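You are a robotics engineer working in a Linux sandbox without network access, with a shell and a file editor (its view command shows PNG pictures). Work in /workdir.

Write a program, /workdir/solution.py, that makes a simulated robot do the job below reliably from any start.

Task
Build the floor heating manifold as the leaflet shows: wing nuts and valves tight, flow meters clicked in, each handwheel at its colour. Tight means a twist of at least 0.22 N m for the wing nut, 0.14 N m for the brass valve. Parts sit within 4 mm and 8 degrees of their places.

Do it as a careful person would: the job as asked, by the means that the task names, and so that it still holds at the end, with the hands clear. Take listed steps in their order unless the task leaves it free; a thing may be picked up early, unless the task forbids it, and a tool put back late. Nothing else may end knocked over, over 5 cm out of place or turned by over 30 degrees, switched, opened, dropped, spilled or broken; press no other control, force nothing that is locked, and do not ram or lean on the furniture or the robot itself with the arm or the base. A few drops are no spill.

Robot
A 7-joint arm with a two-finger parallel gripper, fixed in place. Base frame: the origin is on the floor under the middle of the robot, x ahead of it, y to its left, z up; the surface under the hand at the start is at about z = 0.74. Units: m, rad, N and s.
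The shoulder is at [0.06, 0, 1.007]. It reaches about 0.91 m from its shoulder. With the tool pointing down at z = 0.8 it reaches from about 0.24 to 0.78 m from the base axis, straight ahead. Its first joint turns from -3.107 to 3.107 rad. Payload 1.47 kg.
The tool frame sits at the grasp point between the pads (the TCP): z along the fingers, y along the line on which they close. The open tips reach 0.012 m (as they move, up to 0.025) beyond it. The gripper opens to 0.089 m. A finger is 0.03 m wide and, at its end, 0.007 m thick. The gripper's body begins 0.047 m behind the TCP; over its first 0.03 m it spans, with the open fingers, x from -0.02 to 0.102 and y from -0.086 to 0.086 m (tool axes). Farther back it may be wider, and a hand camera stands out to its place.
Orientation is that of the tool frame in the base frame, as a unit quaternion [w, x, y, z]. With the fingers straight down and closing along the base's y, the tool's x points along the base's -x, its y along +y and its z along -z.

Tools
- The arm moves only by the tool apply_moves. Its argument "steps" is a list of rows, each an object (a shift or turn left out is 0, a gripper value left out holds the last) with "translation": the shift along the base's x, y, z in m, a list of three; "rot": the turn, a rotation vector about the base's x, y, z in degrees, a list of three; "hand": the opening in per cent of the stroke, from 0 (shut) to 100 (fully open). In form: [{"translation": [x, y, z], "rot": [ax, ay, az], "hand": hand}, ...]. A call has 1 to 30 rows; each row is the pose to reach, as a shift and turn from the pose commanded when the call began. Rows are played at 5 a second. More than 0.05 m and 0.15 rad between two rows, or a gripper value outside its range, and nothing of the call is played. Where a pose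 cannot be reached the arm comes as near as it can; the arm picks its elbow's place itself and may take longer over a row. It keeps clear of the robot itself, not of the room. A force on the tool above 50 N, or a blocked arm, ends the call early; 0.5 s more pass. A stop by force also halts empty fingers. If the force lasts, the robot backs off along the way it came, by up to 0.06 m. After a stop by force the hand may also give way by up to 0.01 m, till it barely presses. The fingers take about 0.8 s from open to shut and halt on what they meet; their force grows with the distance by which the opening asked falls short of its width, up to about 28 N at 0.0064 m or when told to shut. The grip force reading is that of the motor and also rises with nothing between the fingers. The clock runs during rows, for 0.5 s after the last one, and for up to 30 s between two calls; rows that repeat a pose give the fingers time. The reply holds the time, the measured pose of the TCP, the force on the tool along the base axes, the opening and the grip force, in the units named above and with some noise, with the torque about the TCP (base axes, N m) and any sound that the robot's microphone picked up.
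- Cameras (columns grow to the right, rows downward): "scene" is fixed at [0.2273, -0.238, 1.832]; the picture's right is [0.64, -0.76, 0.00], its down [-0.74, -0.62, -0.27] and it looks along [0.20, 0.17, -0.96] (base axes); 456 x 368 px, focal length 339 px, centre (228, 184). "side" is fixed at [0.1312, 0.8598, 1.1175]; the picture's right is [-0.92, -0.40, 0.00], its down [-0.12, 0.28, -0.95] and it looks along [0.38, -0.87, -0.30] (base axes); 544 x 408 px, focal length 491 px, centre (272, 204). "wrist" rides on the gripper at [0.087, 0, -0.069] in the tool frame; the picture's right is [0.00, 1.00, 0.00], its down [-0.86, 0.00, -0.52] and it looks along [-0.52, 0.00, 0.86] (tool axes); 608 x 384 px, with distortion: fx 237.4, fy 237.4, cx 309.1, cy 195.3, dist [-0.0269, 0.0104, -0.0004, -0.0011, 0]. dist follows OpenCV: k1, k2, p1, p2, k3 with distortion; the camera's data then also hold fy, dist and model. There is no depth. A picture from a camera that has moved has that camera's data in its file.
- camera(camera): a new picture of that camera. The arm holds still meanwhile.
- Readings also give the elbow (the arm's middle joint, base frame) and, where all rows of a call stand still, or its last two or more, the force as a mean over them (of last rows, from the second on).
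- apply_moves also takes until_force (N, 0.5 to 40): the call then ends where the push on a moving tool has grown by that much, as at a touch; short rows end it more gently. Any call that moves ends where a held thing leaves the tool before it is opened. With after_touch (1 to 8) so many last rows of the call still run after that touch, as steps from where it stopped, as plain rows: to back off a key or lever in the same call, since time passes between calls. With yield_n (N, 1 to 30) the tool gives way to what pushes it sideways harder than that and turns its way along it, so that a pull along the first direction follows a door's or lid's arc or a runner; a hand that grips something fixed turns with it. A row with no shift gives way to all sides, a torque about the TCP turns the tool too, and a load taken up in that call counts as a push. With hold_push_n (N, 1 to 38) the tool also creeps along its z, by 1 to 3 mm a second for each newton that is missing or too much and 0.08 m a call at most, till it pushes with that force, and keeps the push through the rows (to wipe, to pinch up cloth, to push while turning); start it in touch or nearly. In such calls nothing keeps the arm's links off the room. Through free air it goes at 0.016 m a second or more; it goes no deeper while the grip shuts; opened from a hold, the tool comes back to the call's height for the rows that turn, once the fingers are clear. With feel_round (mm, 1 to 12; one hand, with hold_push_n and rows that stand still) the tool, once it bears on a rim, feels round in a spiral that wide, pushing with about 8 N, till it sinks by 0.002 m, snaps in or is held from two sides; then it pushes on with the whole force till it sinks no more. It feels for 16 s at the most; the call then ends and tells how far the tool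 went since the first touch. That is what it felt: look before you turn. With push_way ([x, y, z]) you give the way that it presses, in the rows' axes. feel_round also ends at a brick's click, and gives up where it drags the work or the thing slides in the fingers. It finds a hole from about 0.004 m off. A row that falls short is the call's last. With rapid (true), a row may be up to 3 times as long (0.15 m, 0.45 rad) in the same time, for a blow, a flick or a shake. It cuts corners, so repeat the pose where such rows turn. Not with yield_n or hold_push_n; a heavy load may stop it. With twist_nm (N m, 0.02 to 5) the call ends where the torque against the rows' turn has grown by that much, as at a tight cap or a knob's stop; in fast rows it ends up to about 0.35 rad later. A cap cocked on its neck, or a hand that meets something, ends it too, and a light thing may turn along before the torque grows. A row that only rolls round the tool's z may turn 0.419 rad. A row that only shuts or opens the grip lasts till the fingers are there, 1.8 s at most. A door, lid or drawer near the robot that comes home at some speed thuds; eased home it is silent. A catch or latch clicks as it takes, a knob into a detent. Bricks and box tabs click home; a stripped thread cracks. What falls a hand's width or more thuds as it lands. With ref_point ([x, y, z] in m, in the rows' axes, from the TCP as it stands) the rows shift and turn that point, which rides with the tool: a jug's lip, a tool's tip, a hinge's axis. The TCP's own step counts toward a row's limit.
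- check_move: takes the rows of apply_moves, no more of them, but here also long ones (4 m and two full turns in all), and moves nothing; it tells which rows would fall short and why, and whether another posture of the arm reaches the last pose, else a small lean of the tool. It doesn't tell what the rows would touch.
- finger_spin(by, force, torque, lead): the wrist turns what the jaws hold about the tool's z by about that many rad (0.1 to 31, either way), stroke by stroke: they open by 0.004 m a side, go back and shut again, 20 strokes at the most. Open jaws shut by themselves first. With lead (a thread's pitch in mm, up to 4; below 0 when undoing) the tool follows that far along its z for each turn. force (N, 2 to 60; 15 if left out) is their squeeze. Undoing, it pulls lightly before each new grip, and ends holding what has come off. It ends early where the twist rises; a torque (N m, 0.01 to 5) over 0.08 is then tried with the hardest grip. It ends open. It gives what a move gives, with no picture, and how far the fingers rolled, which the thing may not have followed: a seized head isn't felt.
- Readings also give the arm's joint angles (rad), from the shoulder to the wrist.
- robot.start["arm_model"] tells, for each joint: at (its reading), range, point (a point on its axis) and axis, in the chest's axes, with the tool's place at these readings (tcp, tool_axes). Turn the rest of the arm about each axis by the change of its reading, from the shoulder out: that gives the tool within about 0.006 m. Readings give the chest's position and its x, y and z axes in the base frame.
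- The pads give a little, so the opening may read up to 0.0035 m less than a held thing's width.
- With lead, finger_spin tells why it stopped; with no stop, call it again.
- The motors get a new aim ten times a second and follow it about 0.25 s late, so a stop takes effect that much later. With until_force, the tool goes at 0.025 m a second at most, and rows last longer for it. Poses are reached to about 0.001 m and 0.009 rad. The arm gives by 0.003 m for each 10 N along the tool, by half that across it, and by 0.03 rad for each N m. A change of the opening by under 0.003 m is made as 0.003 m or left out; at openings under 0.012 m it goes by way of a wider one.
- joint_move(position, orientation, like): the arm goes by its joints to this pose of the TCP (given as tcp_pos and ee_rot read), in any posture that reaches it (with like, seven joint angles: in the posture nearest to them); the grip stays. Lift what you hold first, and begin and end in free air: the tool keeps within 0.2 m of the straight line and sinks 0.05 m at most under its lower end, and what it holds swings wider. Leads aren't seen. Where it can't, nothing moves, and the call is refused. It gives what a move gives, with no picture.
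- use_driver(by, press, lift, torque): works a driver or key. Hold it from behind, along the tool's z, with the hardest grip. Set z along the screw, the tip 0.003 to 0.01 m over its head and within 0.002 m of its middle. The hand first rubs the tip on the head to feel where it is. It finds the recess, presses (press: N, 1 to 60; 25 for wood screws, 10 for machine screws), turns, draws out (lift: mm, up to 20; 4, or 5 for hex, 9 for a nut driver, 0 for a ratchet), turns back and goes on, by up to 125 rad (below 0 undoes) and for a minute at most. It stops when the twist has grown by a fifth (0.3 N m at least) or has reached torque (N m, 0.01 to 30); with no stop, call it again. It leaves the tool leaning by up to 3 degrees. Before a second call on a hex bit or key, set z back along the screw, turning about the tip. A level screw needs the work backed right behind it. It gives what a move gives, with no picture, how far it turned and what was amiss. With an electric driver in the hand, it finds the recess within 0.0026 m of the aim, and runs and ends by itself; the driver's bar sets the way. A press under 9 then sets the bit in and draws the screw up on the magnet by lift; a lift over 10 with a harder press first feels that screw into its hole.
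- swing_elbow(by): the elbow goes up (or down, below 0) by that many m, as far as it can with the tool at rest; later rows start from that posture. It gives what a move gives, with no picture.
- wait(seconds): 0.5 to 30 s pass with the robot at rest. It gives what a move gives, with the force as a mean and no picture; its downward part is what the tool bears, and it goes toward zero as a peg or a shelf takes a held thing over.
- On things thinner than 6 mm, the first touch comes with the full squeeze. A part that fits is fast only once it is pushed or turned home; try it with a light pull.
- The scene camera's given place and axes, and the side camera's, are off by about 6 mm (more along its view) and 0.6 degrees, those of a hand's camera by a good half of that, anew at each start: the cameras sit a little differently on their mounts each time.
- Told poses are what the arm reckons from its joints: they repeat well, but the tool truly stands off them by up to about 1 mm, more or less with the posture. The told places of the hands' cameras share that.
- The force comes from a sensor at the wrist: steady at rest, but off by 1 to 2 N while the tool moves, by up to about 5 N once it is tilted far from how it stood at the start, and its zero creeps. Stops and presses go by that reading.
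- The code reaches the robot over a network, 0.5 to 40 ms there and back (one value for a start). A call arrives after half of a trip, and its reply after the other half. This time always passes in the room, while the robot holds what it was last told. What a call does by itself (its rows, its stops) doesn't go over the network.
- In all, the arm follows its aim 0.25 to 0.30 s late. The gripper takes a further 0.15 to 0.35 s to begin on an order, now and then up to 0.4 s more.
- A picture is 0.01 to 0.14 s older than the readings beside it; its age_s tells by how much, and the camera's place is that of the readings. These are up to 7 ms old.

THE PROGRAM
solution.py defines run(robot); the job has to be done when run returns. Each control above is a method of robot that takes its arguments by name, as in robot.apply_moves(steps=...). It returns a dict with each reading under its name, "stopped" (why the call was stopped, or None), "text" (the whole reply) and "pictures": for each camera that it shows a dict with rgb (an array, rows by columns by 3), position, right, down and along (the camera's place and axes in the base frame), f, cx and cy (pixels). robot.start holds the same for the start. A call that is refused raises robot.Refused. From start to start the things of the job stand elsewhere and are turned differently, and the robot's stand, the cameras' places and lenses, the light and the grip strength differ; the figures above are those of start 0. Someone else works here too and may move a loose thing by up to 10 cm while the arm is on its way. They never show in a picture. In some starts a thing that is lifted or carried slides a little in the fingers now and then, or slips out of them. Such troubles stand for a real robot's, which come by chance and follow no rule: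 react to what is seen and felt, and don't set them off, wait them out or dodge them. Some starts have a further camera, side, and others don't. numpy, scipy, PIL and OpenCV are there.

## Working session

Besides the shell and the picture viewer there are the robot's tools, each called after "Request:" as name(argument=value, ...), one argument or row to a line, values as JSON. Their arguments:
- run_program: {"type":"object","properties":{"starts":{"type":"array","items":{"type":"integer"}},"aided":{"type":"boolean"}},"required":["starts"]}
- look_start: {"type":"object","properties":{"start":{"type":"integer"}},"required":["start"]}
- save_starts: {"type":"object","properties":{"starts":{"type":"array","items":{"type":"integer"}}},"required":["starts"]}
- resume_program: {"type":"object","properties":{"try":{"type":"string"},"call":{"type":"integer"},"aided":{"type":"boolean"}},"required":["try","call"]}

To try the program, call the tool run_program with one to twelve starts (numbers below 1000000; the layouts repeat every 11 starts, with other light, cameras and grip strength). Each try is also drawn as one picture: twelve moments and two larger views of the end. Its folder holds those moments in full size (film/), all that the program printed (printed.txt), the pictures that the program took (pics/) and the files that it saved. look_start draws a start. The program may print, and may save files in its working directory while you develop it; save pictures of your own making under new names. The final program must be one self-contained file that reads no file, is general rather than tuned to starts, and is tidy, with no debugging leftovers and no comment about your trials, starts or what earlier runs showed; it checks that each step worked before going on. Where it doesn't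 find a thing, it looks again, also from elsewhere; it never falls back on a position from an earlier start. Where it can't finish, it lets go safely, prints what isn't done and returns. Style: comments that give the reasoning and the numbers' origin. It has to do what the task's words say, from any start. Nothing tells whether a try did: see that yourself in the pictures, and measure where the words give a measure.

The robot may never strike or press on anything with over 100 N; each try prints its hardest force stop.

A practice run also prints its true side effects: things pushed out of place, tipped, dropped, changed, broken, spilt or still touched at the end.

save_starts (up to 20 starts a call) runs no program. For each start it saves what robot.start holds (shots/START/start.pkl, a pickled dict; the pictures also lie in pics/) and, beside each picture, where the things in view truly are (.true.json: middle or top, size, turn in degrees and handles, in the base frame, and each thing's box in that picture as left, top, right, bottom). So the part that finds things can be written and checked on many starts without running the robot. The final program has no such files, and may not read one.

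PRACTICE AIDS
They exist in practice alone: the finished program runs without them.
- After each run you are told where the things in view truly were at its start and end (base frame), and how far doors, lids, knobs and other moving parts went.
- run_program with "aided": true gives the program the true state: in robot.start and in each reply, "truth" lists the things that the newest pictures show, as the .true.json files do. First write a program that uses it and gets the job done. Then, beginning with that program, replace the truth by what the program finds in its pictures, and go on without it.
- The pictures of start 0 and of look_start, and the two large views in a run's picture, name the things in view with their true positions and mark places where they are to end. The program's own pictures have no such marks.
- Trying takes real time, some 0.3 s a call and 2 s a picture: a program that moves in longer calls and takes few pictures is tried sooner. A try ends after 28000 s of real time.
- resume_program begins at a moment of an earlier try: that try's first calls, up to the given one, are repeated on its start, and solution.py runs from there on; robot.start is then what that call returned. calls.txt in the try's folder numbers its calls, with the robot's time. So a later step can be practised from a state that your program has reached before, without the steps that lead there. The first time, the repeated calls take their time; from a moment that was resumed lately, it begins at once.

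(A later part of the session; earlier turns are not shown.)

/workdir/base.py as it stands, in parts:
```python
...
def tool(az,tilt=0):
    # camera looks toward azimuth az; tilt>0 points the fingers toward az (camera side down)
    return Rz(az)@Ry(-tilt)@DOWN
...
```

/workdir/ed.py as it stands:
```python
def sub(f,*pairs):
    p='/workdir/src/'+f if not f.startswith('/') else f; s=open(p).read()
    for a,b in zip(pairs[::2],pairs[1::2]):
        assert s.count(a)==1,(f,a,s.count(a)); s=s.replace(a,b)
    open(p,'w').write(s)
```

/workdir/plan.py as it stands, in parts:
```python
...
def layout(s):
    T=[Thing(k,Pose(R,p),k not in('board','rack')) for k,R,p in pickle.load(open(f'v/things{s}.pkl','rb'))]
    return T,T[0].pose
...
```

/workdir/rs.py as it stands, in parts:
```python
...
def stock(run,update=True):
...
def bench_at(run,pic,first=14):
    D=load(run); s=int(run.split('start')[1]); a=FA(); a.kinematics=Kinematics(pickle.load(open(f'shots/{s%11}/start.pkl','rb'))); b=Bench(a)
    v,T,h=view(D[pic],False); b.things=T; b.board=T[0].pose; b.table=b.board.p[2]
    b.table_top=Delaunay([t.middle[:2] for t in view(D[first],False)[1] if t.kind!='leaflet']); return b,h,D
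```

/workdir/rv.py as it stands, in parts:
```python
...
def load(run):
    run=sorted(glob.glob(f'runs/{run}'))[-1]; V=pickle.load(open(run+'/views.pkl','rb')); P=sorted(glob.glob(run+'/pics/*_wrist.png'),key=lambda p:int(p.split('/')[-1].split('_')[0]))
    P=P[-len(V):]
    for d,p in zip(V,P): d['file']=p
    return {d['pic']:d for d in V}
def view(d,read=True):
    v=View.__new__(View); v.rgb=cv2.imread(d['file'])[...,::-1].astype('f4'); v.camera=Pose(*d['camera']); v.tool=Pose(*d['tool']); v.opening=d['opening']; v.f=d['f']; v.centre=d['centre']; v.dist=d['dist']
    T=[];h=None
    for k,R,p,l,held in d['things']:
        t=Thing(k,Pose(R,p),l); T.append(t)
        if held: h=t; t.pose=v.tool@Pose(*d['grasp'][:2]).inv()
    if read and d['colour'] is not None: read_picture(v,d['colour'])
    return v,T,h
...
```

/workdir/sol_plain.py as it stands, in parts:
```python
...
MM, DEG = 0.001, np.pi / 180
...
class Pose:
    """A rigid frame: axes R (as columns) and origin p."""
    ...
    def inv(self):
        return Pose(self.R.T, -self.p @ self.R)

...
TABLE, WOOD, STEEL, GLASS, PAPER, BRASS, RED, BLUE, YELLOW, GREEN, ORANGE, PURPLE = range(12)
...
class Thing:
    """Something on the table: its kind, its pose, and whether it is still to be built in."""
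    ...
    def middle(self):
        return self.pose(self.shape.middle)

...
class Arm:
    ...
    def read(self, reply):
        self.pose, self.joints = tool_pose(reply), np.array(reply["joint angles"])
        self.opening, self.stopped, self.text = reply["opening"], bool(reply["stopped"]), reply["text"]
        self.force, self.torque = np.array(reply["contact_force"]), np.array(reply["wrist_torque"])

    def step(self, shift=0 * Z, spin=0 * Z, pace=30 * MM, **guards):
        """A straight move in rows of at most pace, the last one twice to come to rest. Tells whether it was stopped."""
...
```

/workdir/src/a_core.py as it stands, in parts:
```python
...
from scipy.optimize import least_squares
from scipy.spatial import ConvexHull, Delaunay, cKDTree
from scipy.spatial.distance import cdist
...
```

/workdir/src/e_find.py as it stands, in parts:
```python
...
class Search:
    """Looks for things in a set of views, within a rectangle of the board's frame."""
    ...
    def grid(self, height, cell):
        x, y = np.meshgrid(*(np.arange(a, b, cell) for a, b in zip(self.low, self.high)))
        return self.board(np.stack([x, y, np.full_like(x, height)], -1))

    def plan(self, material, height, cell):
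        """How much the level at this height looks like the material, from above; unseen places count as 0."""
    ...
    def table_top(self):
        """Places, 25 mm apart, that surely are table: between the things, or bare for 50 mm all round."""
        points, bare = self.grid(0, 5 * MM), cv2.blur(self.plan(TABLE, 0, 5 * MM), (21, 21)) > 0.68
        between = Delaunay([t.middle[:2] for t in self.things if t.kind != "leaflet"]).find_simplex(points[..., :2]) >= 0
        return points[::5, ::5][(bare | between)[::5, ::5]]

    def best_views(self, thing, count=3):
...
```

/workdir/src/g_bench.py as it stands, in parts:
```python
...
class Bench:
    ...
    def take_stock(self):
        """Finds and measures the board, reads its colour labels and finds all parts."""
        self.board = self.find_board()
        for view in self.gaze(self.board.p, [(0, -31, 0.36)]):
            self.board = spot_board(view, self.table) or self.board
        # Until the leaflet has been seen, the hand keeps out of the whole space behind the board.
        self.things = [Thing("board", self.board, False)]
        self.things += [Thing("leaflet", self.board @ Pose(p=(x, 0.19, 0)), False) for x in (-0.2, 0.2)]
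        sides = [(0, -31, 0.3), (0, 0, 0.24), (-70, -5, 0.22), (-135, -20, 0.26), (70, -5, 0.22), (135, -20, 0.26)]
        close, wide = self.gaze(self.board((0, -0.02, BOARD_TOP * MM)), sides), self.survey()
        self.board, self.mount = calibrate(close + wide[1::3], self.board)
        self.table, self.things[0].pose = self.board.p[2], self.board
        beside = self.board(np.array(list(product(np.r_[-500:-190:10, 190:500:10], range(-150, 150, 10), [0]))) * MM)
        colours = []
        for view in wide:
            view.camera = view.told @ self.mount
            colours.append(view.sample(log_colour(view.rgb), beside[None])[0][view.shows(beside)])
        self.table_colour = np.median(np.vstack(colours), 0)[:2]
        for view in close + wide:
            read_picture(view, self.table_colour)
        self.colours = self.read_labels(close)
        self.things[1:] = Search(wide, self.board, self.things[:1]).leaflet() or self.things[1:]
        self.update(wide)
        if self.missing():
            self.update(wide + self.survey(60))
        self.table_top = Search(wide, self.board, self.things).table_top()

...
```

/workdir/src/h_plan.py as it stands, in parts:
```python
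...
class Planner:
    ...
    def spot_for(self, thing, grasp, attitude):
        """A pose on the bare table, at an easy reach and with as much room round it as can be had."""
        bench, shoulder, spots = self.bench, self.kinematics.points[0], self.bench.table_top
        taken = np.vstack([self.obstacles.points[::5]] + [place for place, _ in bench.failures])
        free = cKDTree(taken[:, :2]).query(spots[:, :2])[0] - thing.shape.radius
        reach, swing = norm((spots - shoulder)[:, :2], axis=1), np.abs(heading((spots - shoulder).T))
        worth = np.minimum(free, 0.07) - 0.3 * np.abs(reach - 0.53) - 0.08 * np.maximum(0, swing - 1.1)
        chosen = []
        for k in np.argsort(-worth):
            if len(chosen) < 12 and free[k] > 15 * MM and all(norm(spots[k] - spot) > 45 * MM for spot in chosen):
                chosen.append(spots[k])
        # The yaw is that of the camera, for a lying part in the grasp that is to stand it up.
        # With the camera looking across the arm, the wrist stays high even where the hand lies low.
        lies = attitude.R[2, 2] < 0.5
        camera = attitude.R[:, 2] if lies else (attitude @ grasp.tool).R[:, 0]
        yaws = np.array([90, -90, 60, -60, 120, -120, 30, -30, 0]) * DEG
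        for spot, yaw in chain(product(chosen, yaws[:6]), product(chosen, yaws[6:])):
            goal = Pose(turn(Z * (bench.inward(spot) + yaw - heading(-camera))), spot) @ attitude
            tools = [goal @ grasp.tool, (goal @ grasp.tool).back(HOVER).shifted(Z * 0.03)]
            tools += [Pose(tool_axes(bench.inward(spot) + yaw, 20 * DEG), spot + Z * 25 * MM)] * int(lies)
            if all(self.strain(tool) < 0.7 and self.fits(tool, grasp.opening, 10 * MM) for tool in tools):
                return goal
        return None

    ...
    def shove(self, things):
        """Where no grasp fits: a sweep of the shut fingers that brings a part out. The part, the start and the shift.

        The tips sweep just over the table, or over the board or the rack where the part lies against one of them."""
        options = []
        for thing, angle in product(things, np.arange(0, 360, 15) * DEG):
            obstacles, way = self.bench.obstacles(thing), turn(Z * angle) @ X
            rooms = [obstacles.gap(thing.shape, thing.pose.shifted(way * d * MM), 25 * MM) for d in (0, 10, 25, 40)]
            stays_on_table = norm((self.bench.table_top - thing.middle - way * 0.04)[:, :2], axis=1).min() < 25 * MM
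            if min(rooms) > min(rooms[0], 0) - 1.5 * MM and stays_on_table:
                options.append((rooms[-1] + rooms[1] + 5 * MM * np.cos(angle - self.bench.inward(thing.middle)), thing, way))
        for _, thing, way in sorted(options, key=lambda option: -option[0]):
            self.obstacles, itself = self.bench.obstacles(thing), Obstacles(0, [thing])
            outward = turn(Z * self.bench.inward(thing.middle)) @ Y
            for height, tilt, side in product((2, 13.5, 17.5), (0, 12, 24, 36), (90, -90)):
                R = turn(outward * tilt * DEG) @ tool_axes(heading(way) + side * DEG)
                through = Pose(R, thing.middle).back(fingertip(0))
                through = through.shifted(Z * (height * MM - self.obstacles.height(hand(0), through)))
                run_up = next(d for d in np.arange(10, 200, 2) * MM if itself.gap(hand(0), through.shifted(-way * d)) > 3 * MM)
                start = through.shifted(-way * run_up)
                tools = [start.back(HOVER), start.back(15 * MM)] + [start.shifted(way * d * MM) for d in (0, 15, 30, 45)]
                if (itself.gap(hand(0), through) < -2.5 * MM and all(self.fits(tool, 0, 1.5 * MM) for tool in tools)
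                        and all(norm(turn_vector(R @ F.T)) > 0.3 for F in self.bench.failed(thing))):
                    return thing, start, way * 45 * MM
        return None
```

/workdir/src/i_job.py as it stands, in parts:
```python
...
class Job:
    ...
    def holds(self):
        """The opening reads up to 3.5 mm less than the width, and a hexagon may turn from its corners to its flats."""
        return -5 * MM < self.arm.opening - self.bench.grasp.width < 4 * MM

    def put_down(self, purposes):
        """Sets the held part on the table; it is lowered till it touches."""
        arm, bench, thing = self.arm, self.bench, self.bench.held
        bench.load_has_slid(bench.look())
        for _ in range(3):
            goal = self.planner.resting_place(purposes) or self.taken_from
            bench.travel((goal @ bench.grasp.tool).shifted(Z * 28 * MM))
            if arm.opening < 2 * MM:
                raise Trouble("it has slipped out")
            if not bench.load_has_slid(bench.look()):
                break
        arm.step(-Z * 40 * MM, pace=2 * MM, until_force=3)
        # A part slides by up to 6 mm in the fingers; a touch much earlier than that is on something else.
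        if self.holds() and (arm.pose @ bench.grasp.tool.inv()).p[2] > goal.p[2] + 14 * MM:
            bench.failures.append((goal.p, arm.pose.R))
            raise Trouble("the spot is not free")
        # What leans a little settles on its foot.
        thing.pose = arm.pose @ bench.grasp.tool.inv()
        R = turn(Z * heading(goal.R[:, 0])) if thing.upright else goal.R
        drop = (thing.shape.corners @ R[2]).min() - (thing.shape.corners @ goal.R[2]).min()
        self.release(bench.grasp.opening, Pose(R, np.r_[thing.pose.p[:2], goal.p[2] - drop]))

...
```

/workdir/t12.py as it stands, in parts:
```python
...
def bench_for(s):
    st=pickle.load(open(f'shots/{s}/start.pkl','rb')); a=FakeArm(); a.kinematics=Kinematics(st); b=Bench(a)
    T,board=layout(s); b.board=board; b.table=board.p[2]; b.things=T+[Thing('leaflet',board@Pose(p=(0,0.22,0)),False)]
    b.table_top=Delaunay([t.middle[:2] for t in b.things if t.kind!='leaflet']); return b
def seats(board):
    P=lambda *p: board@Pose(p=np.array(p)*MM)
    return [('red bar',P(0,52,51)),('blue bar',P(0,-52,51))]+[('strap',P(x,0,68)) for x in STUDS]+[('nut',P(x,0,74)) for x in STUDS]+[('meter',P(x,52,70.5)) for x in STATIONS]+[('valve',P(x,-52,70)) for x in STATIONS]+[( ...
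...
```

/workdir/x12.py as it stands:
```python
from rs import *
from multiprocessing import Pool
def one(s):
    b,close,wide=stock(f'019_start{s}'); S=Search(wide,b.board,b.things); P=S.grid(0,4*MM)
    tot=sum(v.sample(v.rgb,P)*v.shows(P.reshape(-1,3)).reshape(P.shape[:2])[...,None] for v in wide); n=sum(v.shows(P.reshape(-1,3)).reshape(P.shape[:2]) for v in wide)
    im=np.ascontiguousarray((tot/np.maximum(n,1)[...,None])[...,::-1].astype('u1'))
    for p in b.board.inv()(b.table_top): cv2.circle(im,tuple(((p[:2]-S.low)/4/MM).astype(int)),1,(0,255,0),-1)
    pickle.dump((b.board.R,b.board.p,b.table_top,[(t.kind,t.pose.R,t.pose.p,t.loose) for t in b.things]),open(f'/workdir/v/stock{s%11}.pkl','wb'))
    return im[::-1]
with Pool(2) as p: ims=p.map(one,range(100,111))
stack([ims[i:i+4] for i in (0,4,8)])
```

View /workdir/v/a.png

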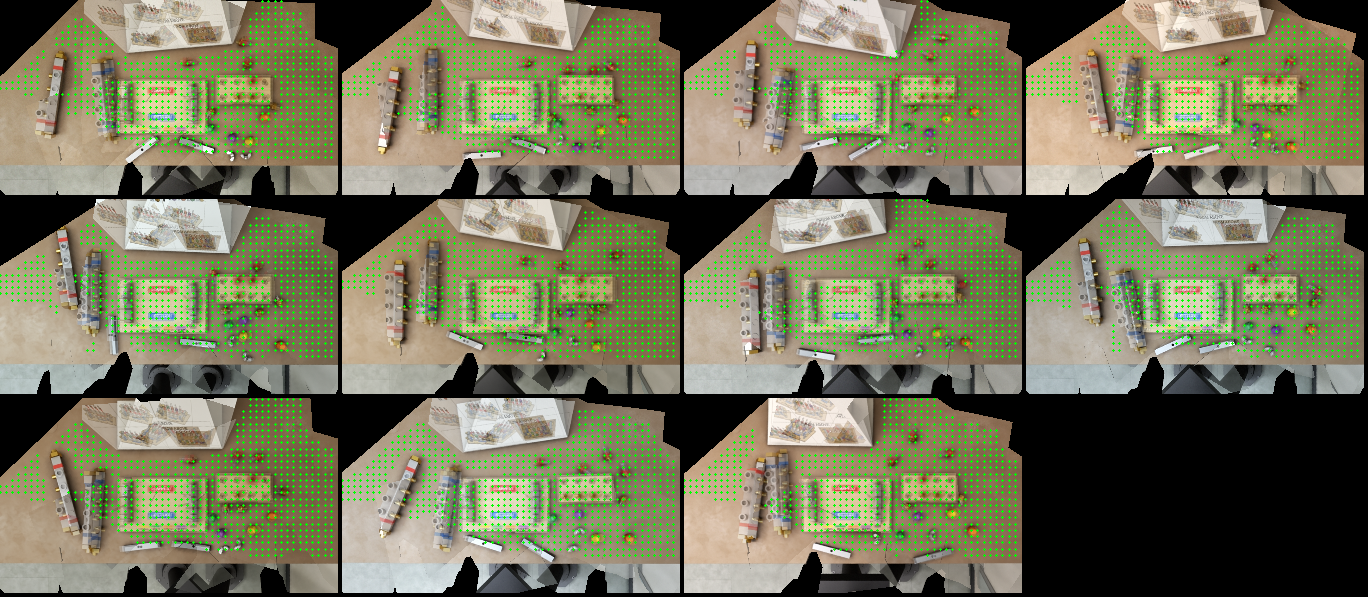

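```bash
cd /workdir && cat > /tmp/e1.py <<'EOF'
from ed import sub
sub('e_find.py','''        """Places, 25 mm apart, that surely are table: between the things, or bare for 50 mm all round."""
        points, bare = self.grid(0, 5 * MM), cv2.blur(self.plan(TABLE, 0, 5 * MM), (21, 21)) > 0.68
        between = Delaunay([t.middle[:2] for t in self.things if t.kind != "leaflet"]).find_simplex(points[..., :2]) >= 0
        return points[::5, ::5][(bare | between)[::5, ::5]]
''','''        """Places, 25 mm apart, that surely are table: between the things and what is bare for 50 mm all round."""
        bare = self.grid(0, 5 * MM)[cv2.blur(self.plan(TABLE, 0, 5 * MM), (21, 21)) > 0.68]
        known = np.vstack([bare[::7]] + [t.middle for t in self.things if t.kind != "leaflet"])
        places = self.grid(0, 25 * MM).reshape(-1, 3)
        return places[Delaunay(known[:, :2]).find_simplex(places[:, :2]) >= 0]
''')
sub('i_job.py','''        arm.step(-Z * 40 * MM, pace=2 * MM, until_force=3)
        # A part slides by up to 6 mm in the fingers; a touch much earlier than that is on something else.
        if self.holds() and (arm.pose @ bench.grasp.tool.inv()).p[2] > goal.p[2] + 14 * MM:
''','''        touched = arm.step(-Z * 40 * MM, pace=2 * MM, until_force=3)
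        # A part slides by up to 6 mm in the fingers; a touch much earlier than that is on something else.
        if not touched or self.holds() and (arm.pose @ bench.grasp.tool.inv()).p[2] > goal.p[2] + 14 * MM:
''')
s=open('/workdir/t12.py').read()
i,j=s.index("    T,board=layout(s)"),s.index("def seats")
s=s[:i]+"    R,p,b.table_top,T=pickle.load(open(f'v/stock{s}.pkl','rb')); b.board=Pose(R,p); b.table=p[2]; b.things=[Thing(k,Pose(R,p),l) for k,R,p,l in T]; return b\n"+s[j:]
open('/workdir/t12.py','w').write(s)
EOF
PYTHONPATH=. python3 /tmp/e1.py; ./mk.sh z_debug.py; export OMP_NUM_THREADS=1 OPENBLAS_NUM_THREADS=1; python3 x12.py; python3 t12.py > t12.out 2>&1; sed 's/; yello.*//; s/red b.*strap: //; s/ 0\.[0-9]//g; s/meter/m/g; s/valve/v/g; s/nut/n/g; s/\.[0-9]//g' t12.out | cut -c1-210; grep -c FAIL t12.out
```

```text
0 8s; n: 13@-29,0; n: 24 13@-29,0; m:; m: 11@-29,0; m: 12@-29,0; m: 20 11@-29,0; v:; v:; v: 20 12@-29,0; v: 23 12@-29,0
1 28s; n: 13@55,-15; n: 13@55,-15; m:; m: 11@55,-15; m: 20 11@55,-15; m: 22 11@55,-15; v:; v:; v: 12@55,-15; v: shove(-60,h13) 20 12@55,-15
2 22s; n: 13@50,-20; n: 13@50,-20; m: 10@50,-20; m: 11@50,-20; m: 17@50,-20; m: 22 11@50,-20; v:; v: 13@50,-20; v: 22 12@50,-20; v: shove(45,h17) 14@50,-20
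3 27s; n: 13@45,-15; n: 13@45,-15; m:; m: 22 11@45,-15; m: shove(-120,h13) 22 11@45,-15; m: shove(-105,h2) 23 11@45,-15; v:; v:; v:; v: 20 12@45,-15
4 42s; n: 13@50,-20; n: 13@50,-20; m:; m:; m: 11@50,-20; m: 12@50,-20; v: 21 12@50,-20; v: 22 12@50,-20; v: 25 12@50,-20; v: shove(-105,h17) 12@50,-20
5 20s 2; n: 12@37,-20; n: 15@37,-20; m: 2; m: 10@37,-20; m: 21 11@37,-20; m: shove(119,h17) 12@37,-20; v:; v: 12@37,-20; v: 12@37,-20; v: 20 12@37,-20
7 14s 3; n: 13@55,-20; n: 13@55,-20; m: 11@57,-20; m: 12@57,-20; m: 12@57,-20; m: 20 11@57,-20; v:; v:; v: 20 12@55,-20; v: 21 12@55,-20
6 16s 12@52,-20; n: 12@47,-18; n: 13@47,-18; m:; m: 11@47,-18; m: 11@47,-18; m: 21 11@47,-18; v:; v: 20 12@47,-18; v: 27 12@47,-18; v: 14@47,-18
8 6s; n: 12@52,-20; n: 19@52,-20; m:; m: 11@52,-20; m: 11@52,-20; m: 11@52,-20; v:; v: 12@52,-20; v: 13@52,-20; v: 14@52,-20
9 7s; n: 13@60,-20; n: 13@60,-20; m:; m: 11@60,-20; m: 14@60,-20; m: 20 11@60,-20; v:; v: 12@60,-20; v: 12@60,-20; v: 13@60,-20
10 20s; n: 13@57,-20; n: 13@57,-20; m: 11@57,-20; m: 15@57,-20; m: 20 11@57,-20; m: 20 11@57,-20; v:; v:; v:; v: 13@57,-20
0
```

```bash
cd /workdir && cat > /tmp/e1.py <<'EOF'
from ed import sub
sub('e_find.py','''        """Places, 25 mm apart, that surely are table: between the things and what is bare for 50 mm all round."""''',
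'''        """Places 25 mm apart, and how far each lies within what surely is table.

        That is the hull of the things and of the places that look like bare table for 50 mm all round."""''',
'''        places = self.grid(0, 25 * MM).reshape(-1, 3)
        return places[Delaunay(known[:, :2]).find_simplex(places[:, :2]) >= 0]
''','''        places, sides = self.grid(0, 25 * MM).reshape(-1, 3), ConvexHull(known[:, :2]).equations
        margins = -(places[:, :2] @ sides[:, :2].T + sides[:, 2]).max(1)
        return places[margins > 0], margins[margins > 0]
''')
sub('a_core.py','ConvexHull, Delaunay, cKDTree','ConvexHull, cKDTree')
sub('g_bench.py','self.table_top = Search(','self.places, self.margins = Search(')
sub('h_plan.py','self.kinematics.points[0], self.bench.table_top','self.kinematics.points[0], self.bench.places',
'self.bench.table_top - thing','self.bench.places - thing',
'''        worth = np.minimum(free, 0.07) - 0.3 * np.abs(reach - 0.53) - 0.08 * np.maximum(0, swing - 1.1)
''','''        worth = np.minimum(free, 0.06) + 0.8 * np.minimum(bench.margins, 0.07)
        worth -= 0.3 * np.abs(reach - 0.53) + 0.08 * np.maximum(0, swing - 1.1)
''',
'''        """A pose on the bare table, at an easy reach and with as much room round it as can be had."""''',
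'''        """A pose on the bare table: at an easy reach, with room round it, and not where it could roll off the edge."""''')
sub('/workdir/x12.py','b.board.inv()(b.table_top)','b.board.inv()(b.places)','b.board.p,b.table_top,','b.board.p,(b.places,b.margins),')
sub('/workdir/t12.py','R,p,b.table_top,T','R,p,(b.places,b.margins),T')
sub('/workdir/rs.py','b.table_top=Delaunay([t.middle[:2] for t in view(D[first],False)[1] if t.kind!=\'leaflet\'])','b.places,b.margins=stock(run)[0].places,stock(run)[0].margins')
EOF
PYTHONPATH=. python3 /tmp/e1.py; ./mk.sh z_debug.py; export OMP_NUM_THREADS=1 OPENBLAS_NUM_THREADS=1; python3 x12.py; python3 t12.py > t12.out 2>&1; grep -o '@[-0-9]*,[-0-9]*' t12.out | sort | uniq -c | tr '\n' ' ' | tr -s ' '; echo; grep -c FAIL t12.out; awk '{print $1,$2,NF}' t12.out | tr '\n' ';'; python3 -m pyflakes solution.py 2>&1 | head -5
```

```text
 3 @-24,0 4 @-24,4 1 @-27,-10 4 @-27,0 7 @-29,0 1 @35,-8 1 @40,-8 1 @42,-8 3 @45,-10 8 @45,-13 3 @47,-13 9 @47,-15 4 @50,-13 2 @50,-5 17 @52,-13 2 @55,-10 9 @57,-13 9 @60,-13 
0
0 10s 51;1 29s 52;2 20s 52;3 23s 52;4 39s 53;5 22s 51;6 15s 52;7 12s 51;8 5s 48;9 6s 49;10 18s 50;
python3.13: No module named pyflakes
```

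```bash
cd /workdir && ls && wc -l src/*.py && cat src/i_job.py
```

```text
base.py
cal.pkl
cal0.py
cal1.py
dbg.py
ed.py
geo.py
lg.py
ls.py
mk.sh
mont.py
pics
plan.py
rect.py
rs.py
runs
rv.py
rv2.py
shots
sol_plain.py
solution.py
src
start0
t0.py
t1.py
t10.py
t11.py
t12.out
t12.py
t13.py
t14.py
t2.py
t3.py
t4.py
t5.py
t6.py
t7.py
t8.py
t9.py
t_collect.py
v
x1.py
x10.py
x11.py
x12.py
x2.py
x3.py
x4.py
x5.py
x6.py
x7.py
x8.py
x9.py
z_debug.py
  124 src/a_core.py
  151 src/b_view.py
  166 src/c_shapes.py
  139 src/d_match.py
  168 src/e_find.py
   89 src/f_arm.py
  216 src/g_bench.py
  213 src/h_plan.py
  308 src/i_job.py
 1574 total


# ---------------------------------------------------------------- the job

# Heights in mm: of each part's origin over the table once it is built in, and how far above that it first touches.
SEATED = {"bar": 51, "strap": 68, "nut": 74, "meter": 70.5, "valve": 70, "wheel": 96}
ENTRY = {"bar": 12, "strap": 14, "nut": 8, "meter": 6.5, "valve": 7, "wheel": 12}
PITCH = {"nut": 1.25, "valve": 1.5}
TIGHT = {"nut": 0.22, "valve": 0.14}
FIRM = 36  # N: push fits take up to 35, and the robot stops at 50
# Where a part is tried next if it does not go in: rings 1.3 mm apart, about the play of the ports and holes.
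OFFSETS = [0 * Z] + [turn(Z * (a + 15 * r) * DEG) @ X * 1.3 * r * MM for r in (1, 2) for a in range(0, 360, 60)]


class Job:
    """Builds the manifold in the leaflet's order."""

    def __init__(self, robot):
        self.arm = Arm(robot)
        self.bench = Bench(self.arm)
        self.planner = Planner(self.bench)
        self.taken_from = None  # the held part's pose before it was lifted

    def build(self):
        bench = self.bench
        bench.take_stock()
        red, blue = [self.install(kind, bench.board @ Pose(p=Y * y * MM))
                     for kind, y in (("red bar", BAR_ROW), ("blue bar", -BAR_ROW))]
        for kind, x in product(("strap", "nut"), STUDS):
            self.install(kind, bench.board @ Pose(p=X * x * MM))
        for kind, bar in ("meter", red), ("valve", blue):
            self.measure(bar)
            parts = [self.install(kind, bar.pose @ Pose(p=X * x * MM), bar) for x in STATIONS]
        for colour, valve in zip(bench.colours, parts):
            self.install(f"{colour} wheel", valve.pose, valve)

    def install(self, kind, place, base=None):
        """Brings a part of this kind to its seat over the place. Whatever goes wrong, it looks again and retries.

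        The base is the part that it goes into or onto."""
        bench, in_doubt = self.bench, False
        seat = Pose(place.R, np.r_[place.p[:2], bench.table + SEATED[family(kind)] * MM])
        for _ in range(20):
            try:
                if in_doubt:
                    self.let_go()
                    bench.search(kind, self.arm.pose.p)
                    in_doubt = False
                things = [t for t in bench.things if t.kind == kind and t.loose]
                self.advance(things, seat, base)
            except Trouble as trouble:
                print(f"{kind}: {trouble}; looking again")
                in_doubt = True
            for thing in things:
                if not thing.loose:
                    return thing
        raise Hopeless(f"a {kind} could not be built in")

    def advance(self, things, seat, base):
        """Takes the most convenient of these parts one move nearer to the seat."""
        plan = self.planner.best(things, seat)
        if plan is None:
            return self.shove(things)
        plan = self.pick(plan, seat)
        if plan and plan.purpose == "build":
            self.fasten(seat, base)
        if self.bench.held:
            self.put_down(["lay"] if plan.purpose == "lay" else ["stand", "lay"])

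    # ------------------------------------------------------------ fetching

    def shove(self, things):
        arm, bench, sweep = self.arm, self.bench, self.planner.shove(things)
        if sweep is None:
            raise Trouble("none is in reach")
        thing, start, shift = sweep
        bench.failures.append((thing.middle, start.R))
        arm.fingers(0)
        bench.travel(start.back(HOVER))
        arm.reach(start, 0.7 * MM, pace=5 * MM, until_force=6)
        arm.step(shift, pace=5 * MM, until_force=15)
        arm.step(-0.1 * shift)
        arm.reach(arm.pose.back(HOVER))
        bench.things.remove(thing)
        bench.search(thing.kind, thing.middle + shift)

    def pick(self, plan, seat):
        """Takes the part up after a last look at it from close by; returns the plan as it then stands, if any."""
        arm, bench, thing = self.arm, self.bench, plan.thing
        tool = thing.pose @ plan.grasp.tool
        bench.failures.append((thing.middle, tool.R))  # struck out again once the part is in the air
        arm.fingers(plan.grasp.opening)
        bench.travel(tool.back(HOVER))
        if not bench.confirm(thing):
            bench.things.remove(thing)
            raise Trouble("it is not where it was")
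        bench.failures.pop()
        plan = self.planner.best([thing], seat)
        if plan is None:
            return None
        tool, grasp, self.taken_from = thing.pose @ plan.grasp.tool, plan.grasp, thing.pose
        bench.failures.append((thing.middle, tool.R))
        if abs(arm.opening - grasp.opening) > 2 * MM:
            arm.fingers(grasp.opening)
        if norm(turn_vector(tool.R @ arm.pose.R.T)) > 0.3:
            bench.travel(tool.back(HOVER))
        arm.reach(tool.back(30 * MM), 1.2 * MM)
        arm.reach(tool, 0.8 * MM, pace=5 * MM, until_force=6)
        arm.fingers(0)
        # The pads centre the part between them; what the hand is off in the other two directions stays.
        off = tool.inv()(arm.pose.p) * [1, 0, 1]
        bench.held, bench.grasp = thing, grasp._replace(tool=grasp.tool @ Pose(p=off))
        if not self.holds() or arm.step(Z * 25 * MM, pace=8 * MM) or not self.holds():
            if arm.opening > 2 * MM:
                arm.step(Z * (tool.p[2] - arm.pose.p[2]), pace=2 * MM, until_force=3)
                self.release(grasp.opening)
            raise Trouble("it is not in the fingers as it should be")
        bench.failures.pop()
        return plan

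    def holds(self):
        """The opening reads up to 3.5 mm less than the width, and a hexagon may turn from its corners to its flats."""
        return -5 * MM < self.arm.opening - self.bench.grasp.width < 4 * MM

    def put_down(self, purposes):
        """Sets the held part on the table; it is lowered till it touches."""
        arm, bench, thing = self.arm, self.bench, self.bench.held
        bench.load_has_slid(bench.look())
        for _ in range(3):
            goal = self.planner.resting_place(purposes) or self.taken_from
            bench.travel((goal @ bench.grasp.tool).shifted(Z * 28 * MM))
            if arm.opening < 2 * MM:
                raise Trouble("it has slipped out")
            if not bench.load_has_slid(bench.look()):
                break
        touched = arm.step(-Z * 40 * MM, pace=2 * MM, until_force=3)
        # A part slides by up to 6 mm in the fingers; a touch much earlier than that is on something else.
        if not touched or self.holds() and (arm.pose @ bench.grasp.tool.inv()).p[2] > goal.p[2] + 14 * MM:
            bench.failures.append((goal.p, arm.pose.R))
            raise Trouble("the spot is not free")
        # What leans a little settles on its foot.
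        thing.pose = arm.pose @ bench.grasp.tool.inv()
        R = turn(Z * heading(goal.R[:, 0])) if thing.upright else goal.R
        drop = (thing.shape.corners @ R[2]).min() - (thing.shape.corners @ goal.R[2]).min()
        self.release(bench.grasp.opening, Pose(R, np.r_[thing.pose.p[:2], goal.p[2] - drop]))

    def release(self, opening, pose=None):
        """Opens the fingers and draws them back along their length. The pose is the one that the part then takes."""
        arm, bench = self.arm, self.bench
        bench.held.pose, bench.held = pose or arm.pose @ bench.grasp.tool.inv(), None
        arm.fingers(opening)
        arm.reach(arm.pose.back(45 * MM).shifted(Z * 5 * MM), pace=12 * MM)

    def let_go(self):
        """Frees the hand after something went wrong; what it still holds is put down, or left where it sticks."""
        arm, bench = self.arm, self.bench
        if bench.held and arm.opening < 2 * MM:
            bench.things.remove(bench.held)
            bench.held = None
        if not bench.held:
            arm.step(-arm.pose.R[:, 2] * 30 * MM, pace=10 * MM)
        elif arm.step(Z * 25 * MM, pace=3 * MM, until_force=10):
            self.release(bench.grasp.opening)
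        else:
            self.put_down(["stand", "lay"])

    # ------------------------------------------------------------ fastening

    def measure(self, bar):
        """The ports' places follow from the bar's, which has some play in its saddles."""
        views = [view for x in (-0.05, 0.05) for view in
                 self.bench.gaze(bar.pose((x, 0, 0)), [(0, -25, 0.2), (70 * np.sign(x), -10, 0.2)])]
        for size in 1, 0.3:
            score, _ = fit(bar, views, self.bench.others(bar), size * on_table(2 * MM, 0.01))
        return score

    def fasten(self, seat, base):
        """Builds the held part in; if it does not go, it is still in the hand afterwards.

        It may have slid down in the fingers on the way, so its height is felt rather than reckoned."""
        arm, bench, thing = self.arm, self.bench, self.bench.held
        kind, self.planner.obstacles = family(thing.kind), bench.obstacles()
        goal = self.planner.seat_for(thing, bench.grasp, seat)
        if goal is None:
            return
        tool, above = goal @ bench.grasp.tool, Z * (ENTRY[kind] + 9) * MM
        bench.travel(tool.shifted(above + Z * 12 * MM))
        if base:
            arm.reach(tool.shifted(above), MM)
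            tool = tool.shifted(bench.drift(base, bench.look()))
        engage = {"bar": self.lower, "strap": self.lower, "wheel": self.lower, "meter": self.click}.get(kind, self.start_thread)
        for offset in OFFSETS:
            if not self.holds():
                raise Trouble("it is not in the fingers as it should be")
            arm.reach(tool.shifted(offset + above), 0.6 * MM)
            if engage(kind, tool):
                return self.finish(thing, kind, goal, tool)
            arm.step(Z * ((tool.p + above)[2] - arm.pose.p[2]), pace=3 * MM)
        arm.step(Z * 20 * MM, pace=5 * MM)

    def finish(self, thing, kind, goal, tool):
        """Makes the engaged part fast and lets go of it. It stays loose until it is known to sit right."""
        arm, bench = self.arm, self.bench
        if kind in PITCH:
            self.tighten(kind, tool)
        thing.loose = kind in ("bar", "strap", "wheel")
        yaw = heading((arm.pose @ bench.grasp.tool.inv()).R[:, 0])
        self.release(bench.grasp.width + 12 * MM, Pose(turn(Z * yaw), goal.p))
        if kind == "wheel":
            self.press_home(thing)
        elif thing.loose:
            if not bench.confirm(thing):
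                raise Trouble("it is not to be seen in its place")
            # The task allows 4 mm and 8 degrees; the picture is good to 1 mm and 1 degree.
            thing.loose = norm(thing.pose.p - goal.p) > 3 * MM or norm(turn_vector(thing.pose.R @ goal.R.T)) > 5 * DEG

    def press(self, force, height):
        """Pushes down with this force on what should stop the hand at this height; then takes the load off.

        The arm gives way by 0.55 mm for each newton. At 7 mm a second the stop comes some 4 N late."""
        arm = self.arm
        arm.step(Z * (height - 2 * MM - arm.pose.p[2]), pace=1.4 * MM, until_force=2)
        aim = height - (4 + 0.6 * force) * MM
        stopped, text = arm.step(Z * (aim - arm.pose.p[2]), pace=1.4 * MM, until_force=force), arm.text
        if not stopped:
            arm.step(Z * (arm.pose.p[2] - aim))
        return text

    def lower(self, kind, tool):
        """The 9 N are a bar's weight and a light push; a wheel is pushed as hard as the pads can be trusted to hold."""
        self.press(18 if kind == "wheel" else 9, tool.p[2])
        return self.arm.pose.p[2] < tool.p[2] + (ENTRY[kind] - 3.5) * MM

    def click(self, kind, tool):
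        return "snap" in self.press(FIRM, tool.p[2])

    def press_home(self, wheel):
        """A wheel can slip in the pads before it is home, so the shut fingertips press on it and feel its height."""
        arm = self.arm
        arm.fingers(0)
        top = Pose(arm.pose.R, wheel.pose(Z * 22 * MM)).back(fingertip(0))
        arm.reach(top.back(14 * MM), MM)
        self.press(FIRM, top.p[2])
        wheel.loose = abs(arm.pose.p[2] - top.p[2]) > 2.5 * MM
        arm.reach(top.back(30 * MM))
        if wheel.loose:
            raise Trouble("it does not sit on its valve")

    def start_thread(self, kind, tool):
        """Turns the part under a light push; a thread that has caught then holds against a pull."""
        arm = self.arm
        arm.step(-Z * 17 * MM, pace=MM, until_force=2)
        arm.step(spin=-Z * (2.6 - arm.joints[6]), hold_push_n=4)
        arm.step(Z * 4.5 * MM, pace=1.5 * MM)
        if arm.force[2] < -2.5:
            arm.step(-Z * 2.7 * MM)
            return True
        arm.step(Z * 4 * MM)
        arm.step(spin=Z * (arm.joints[6] + 2.1))
        return False

    def tighten(self, kind, tool):
        """Half turns, after which both the wings and the hexagon lie in the pads as before.

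        Once the twist rises, it goes on in small steps to twice what is asked, as the reading includes some friction."""
        arm = self.arm
        for _ in range(20):
            arm.fingers(0.052 if kind == "nut" else 0.036)
            too_high = arm.pose.p[2] - tool.p[2] - (ENTRY[kind] - 1) * MM  # the part had slid down in the fingers
            if too_high > MM:
                arm.step(-Z * too_high, pace=2 * MM, until_force=5)
            arm.step(spin=Z * np.pi)
            arm.fingers(0)
            if arm.step(-Z * PITCH[kind] * MM / 2, -Z * np.pi, twist_nm=TIGHT[kind]):
                for _ in range(24):
                    if arm.joints[6] > 2.9:
                        break
                    arm.step(spin=-Z * 2 * DEG)
                    if arm.torque[2] > 2 * TIGHT[kind]:
                        return
        raise Hopeless(f"a {kind} does not get tight")

    # ------------------------------------------------------------ ending

    def stand_clear(self):
        """Puts down what the hand may still hold, and lifts the hand well away from everything."""
        arm, bench = self.arm, self.bench
        try:
            if bench.held:
                self.let_go()
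            arm.reach(bench.raised(arm.pose, 0.25)[0] or arm.pose)
        except (Trouble, self.arm.robot.Refused) as trouble:
            print(f"The hand is not clear: {trouble}.")

    def undone(self):
        done = [thing.kind for thing in self.bench.things if not thing.loose]
        return [f"{count - done.count(kind)} x {kind}" for kind, count in PARTS.items()
                if kind != "rack" and done.count(kind) < count]


def run(robot):
    job = Job(robot)
    try:
        job.build()
    except (Trouble, Hopeless, robot.Refused) as trouble:
        print(f"Giving up: {trouble}.")
    job.stand_clear()
    print(f"Not built in: {', '.join(job.undone())}." if job.undone() else "The manifold is complete.")
```

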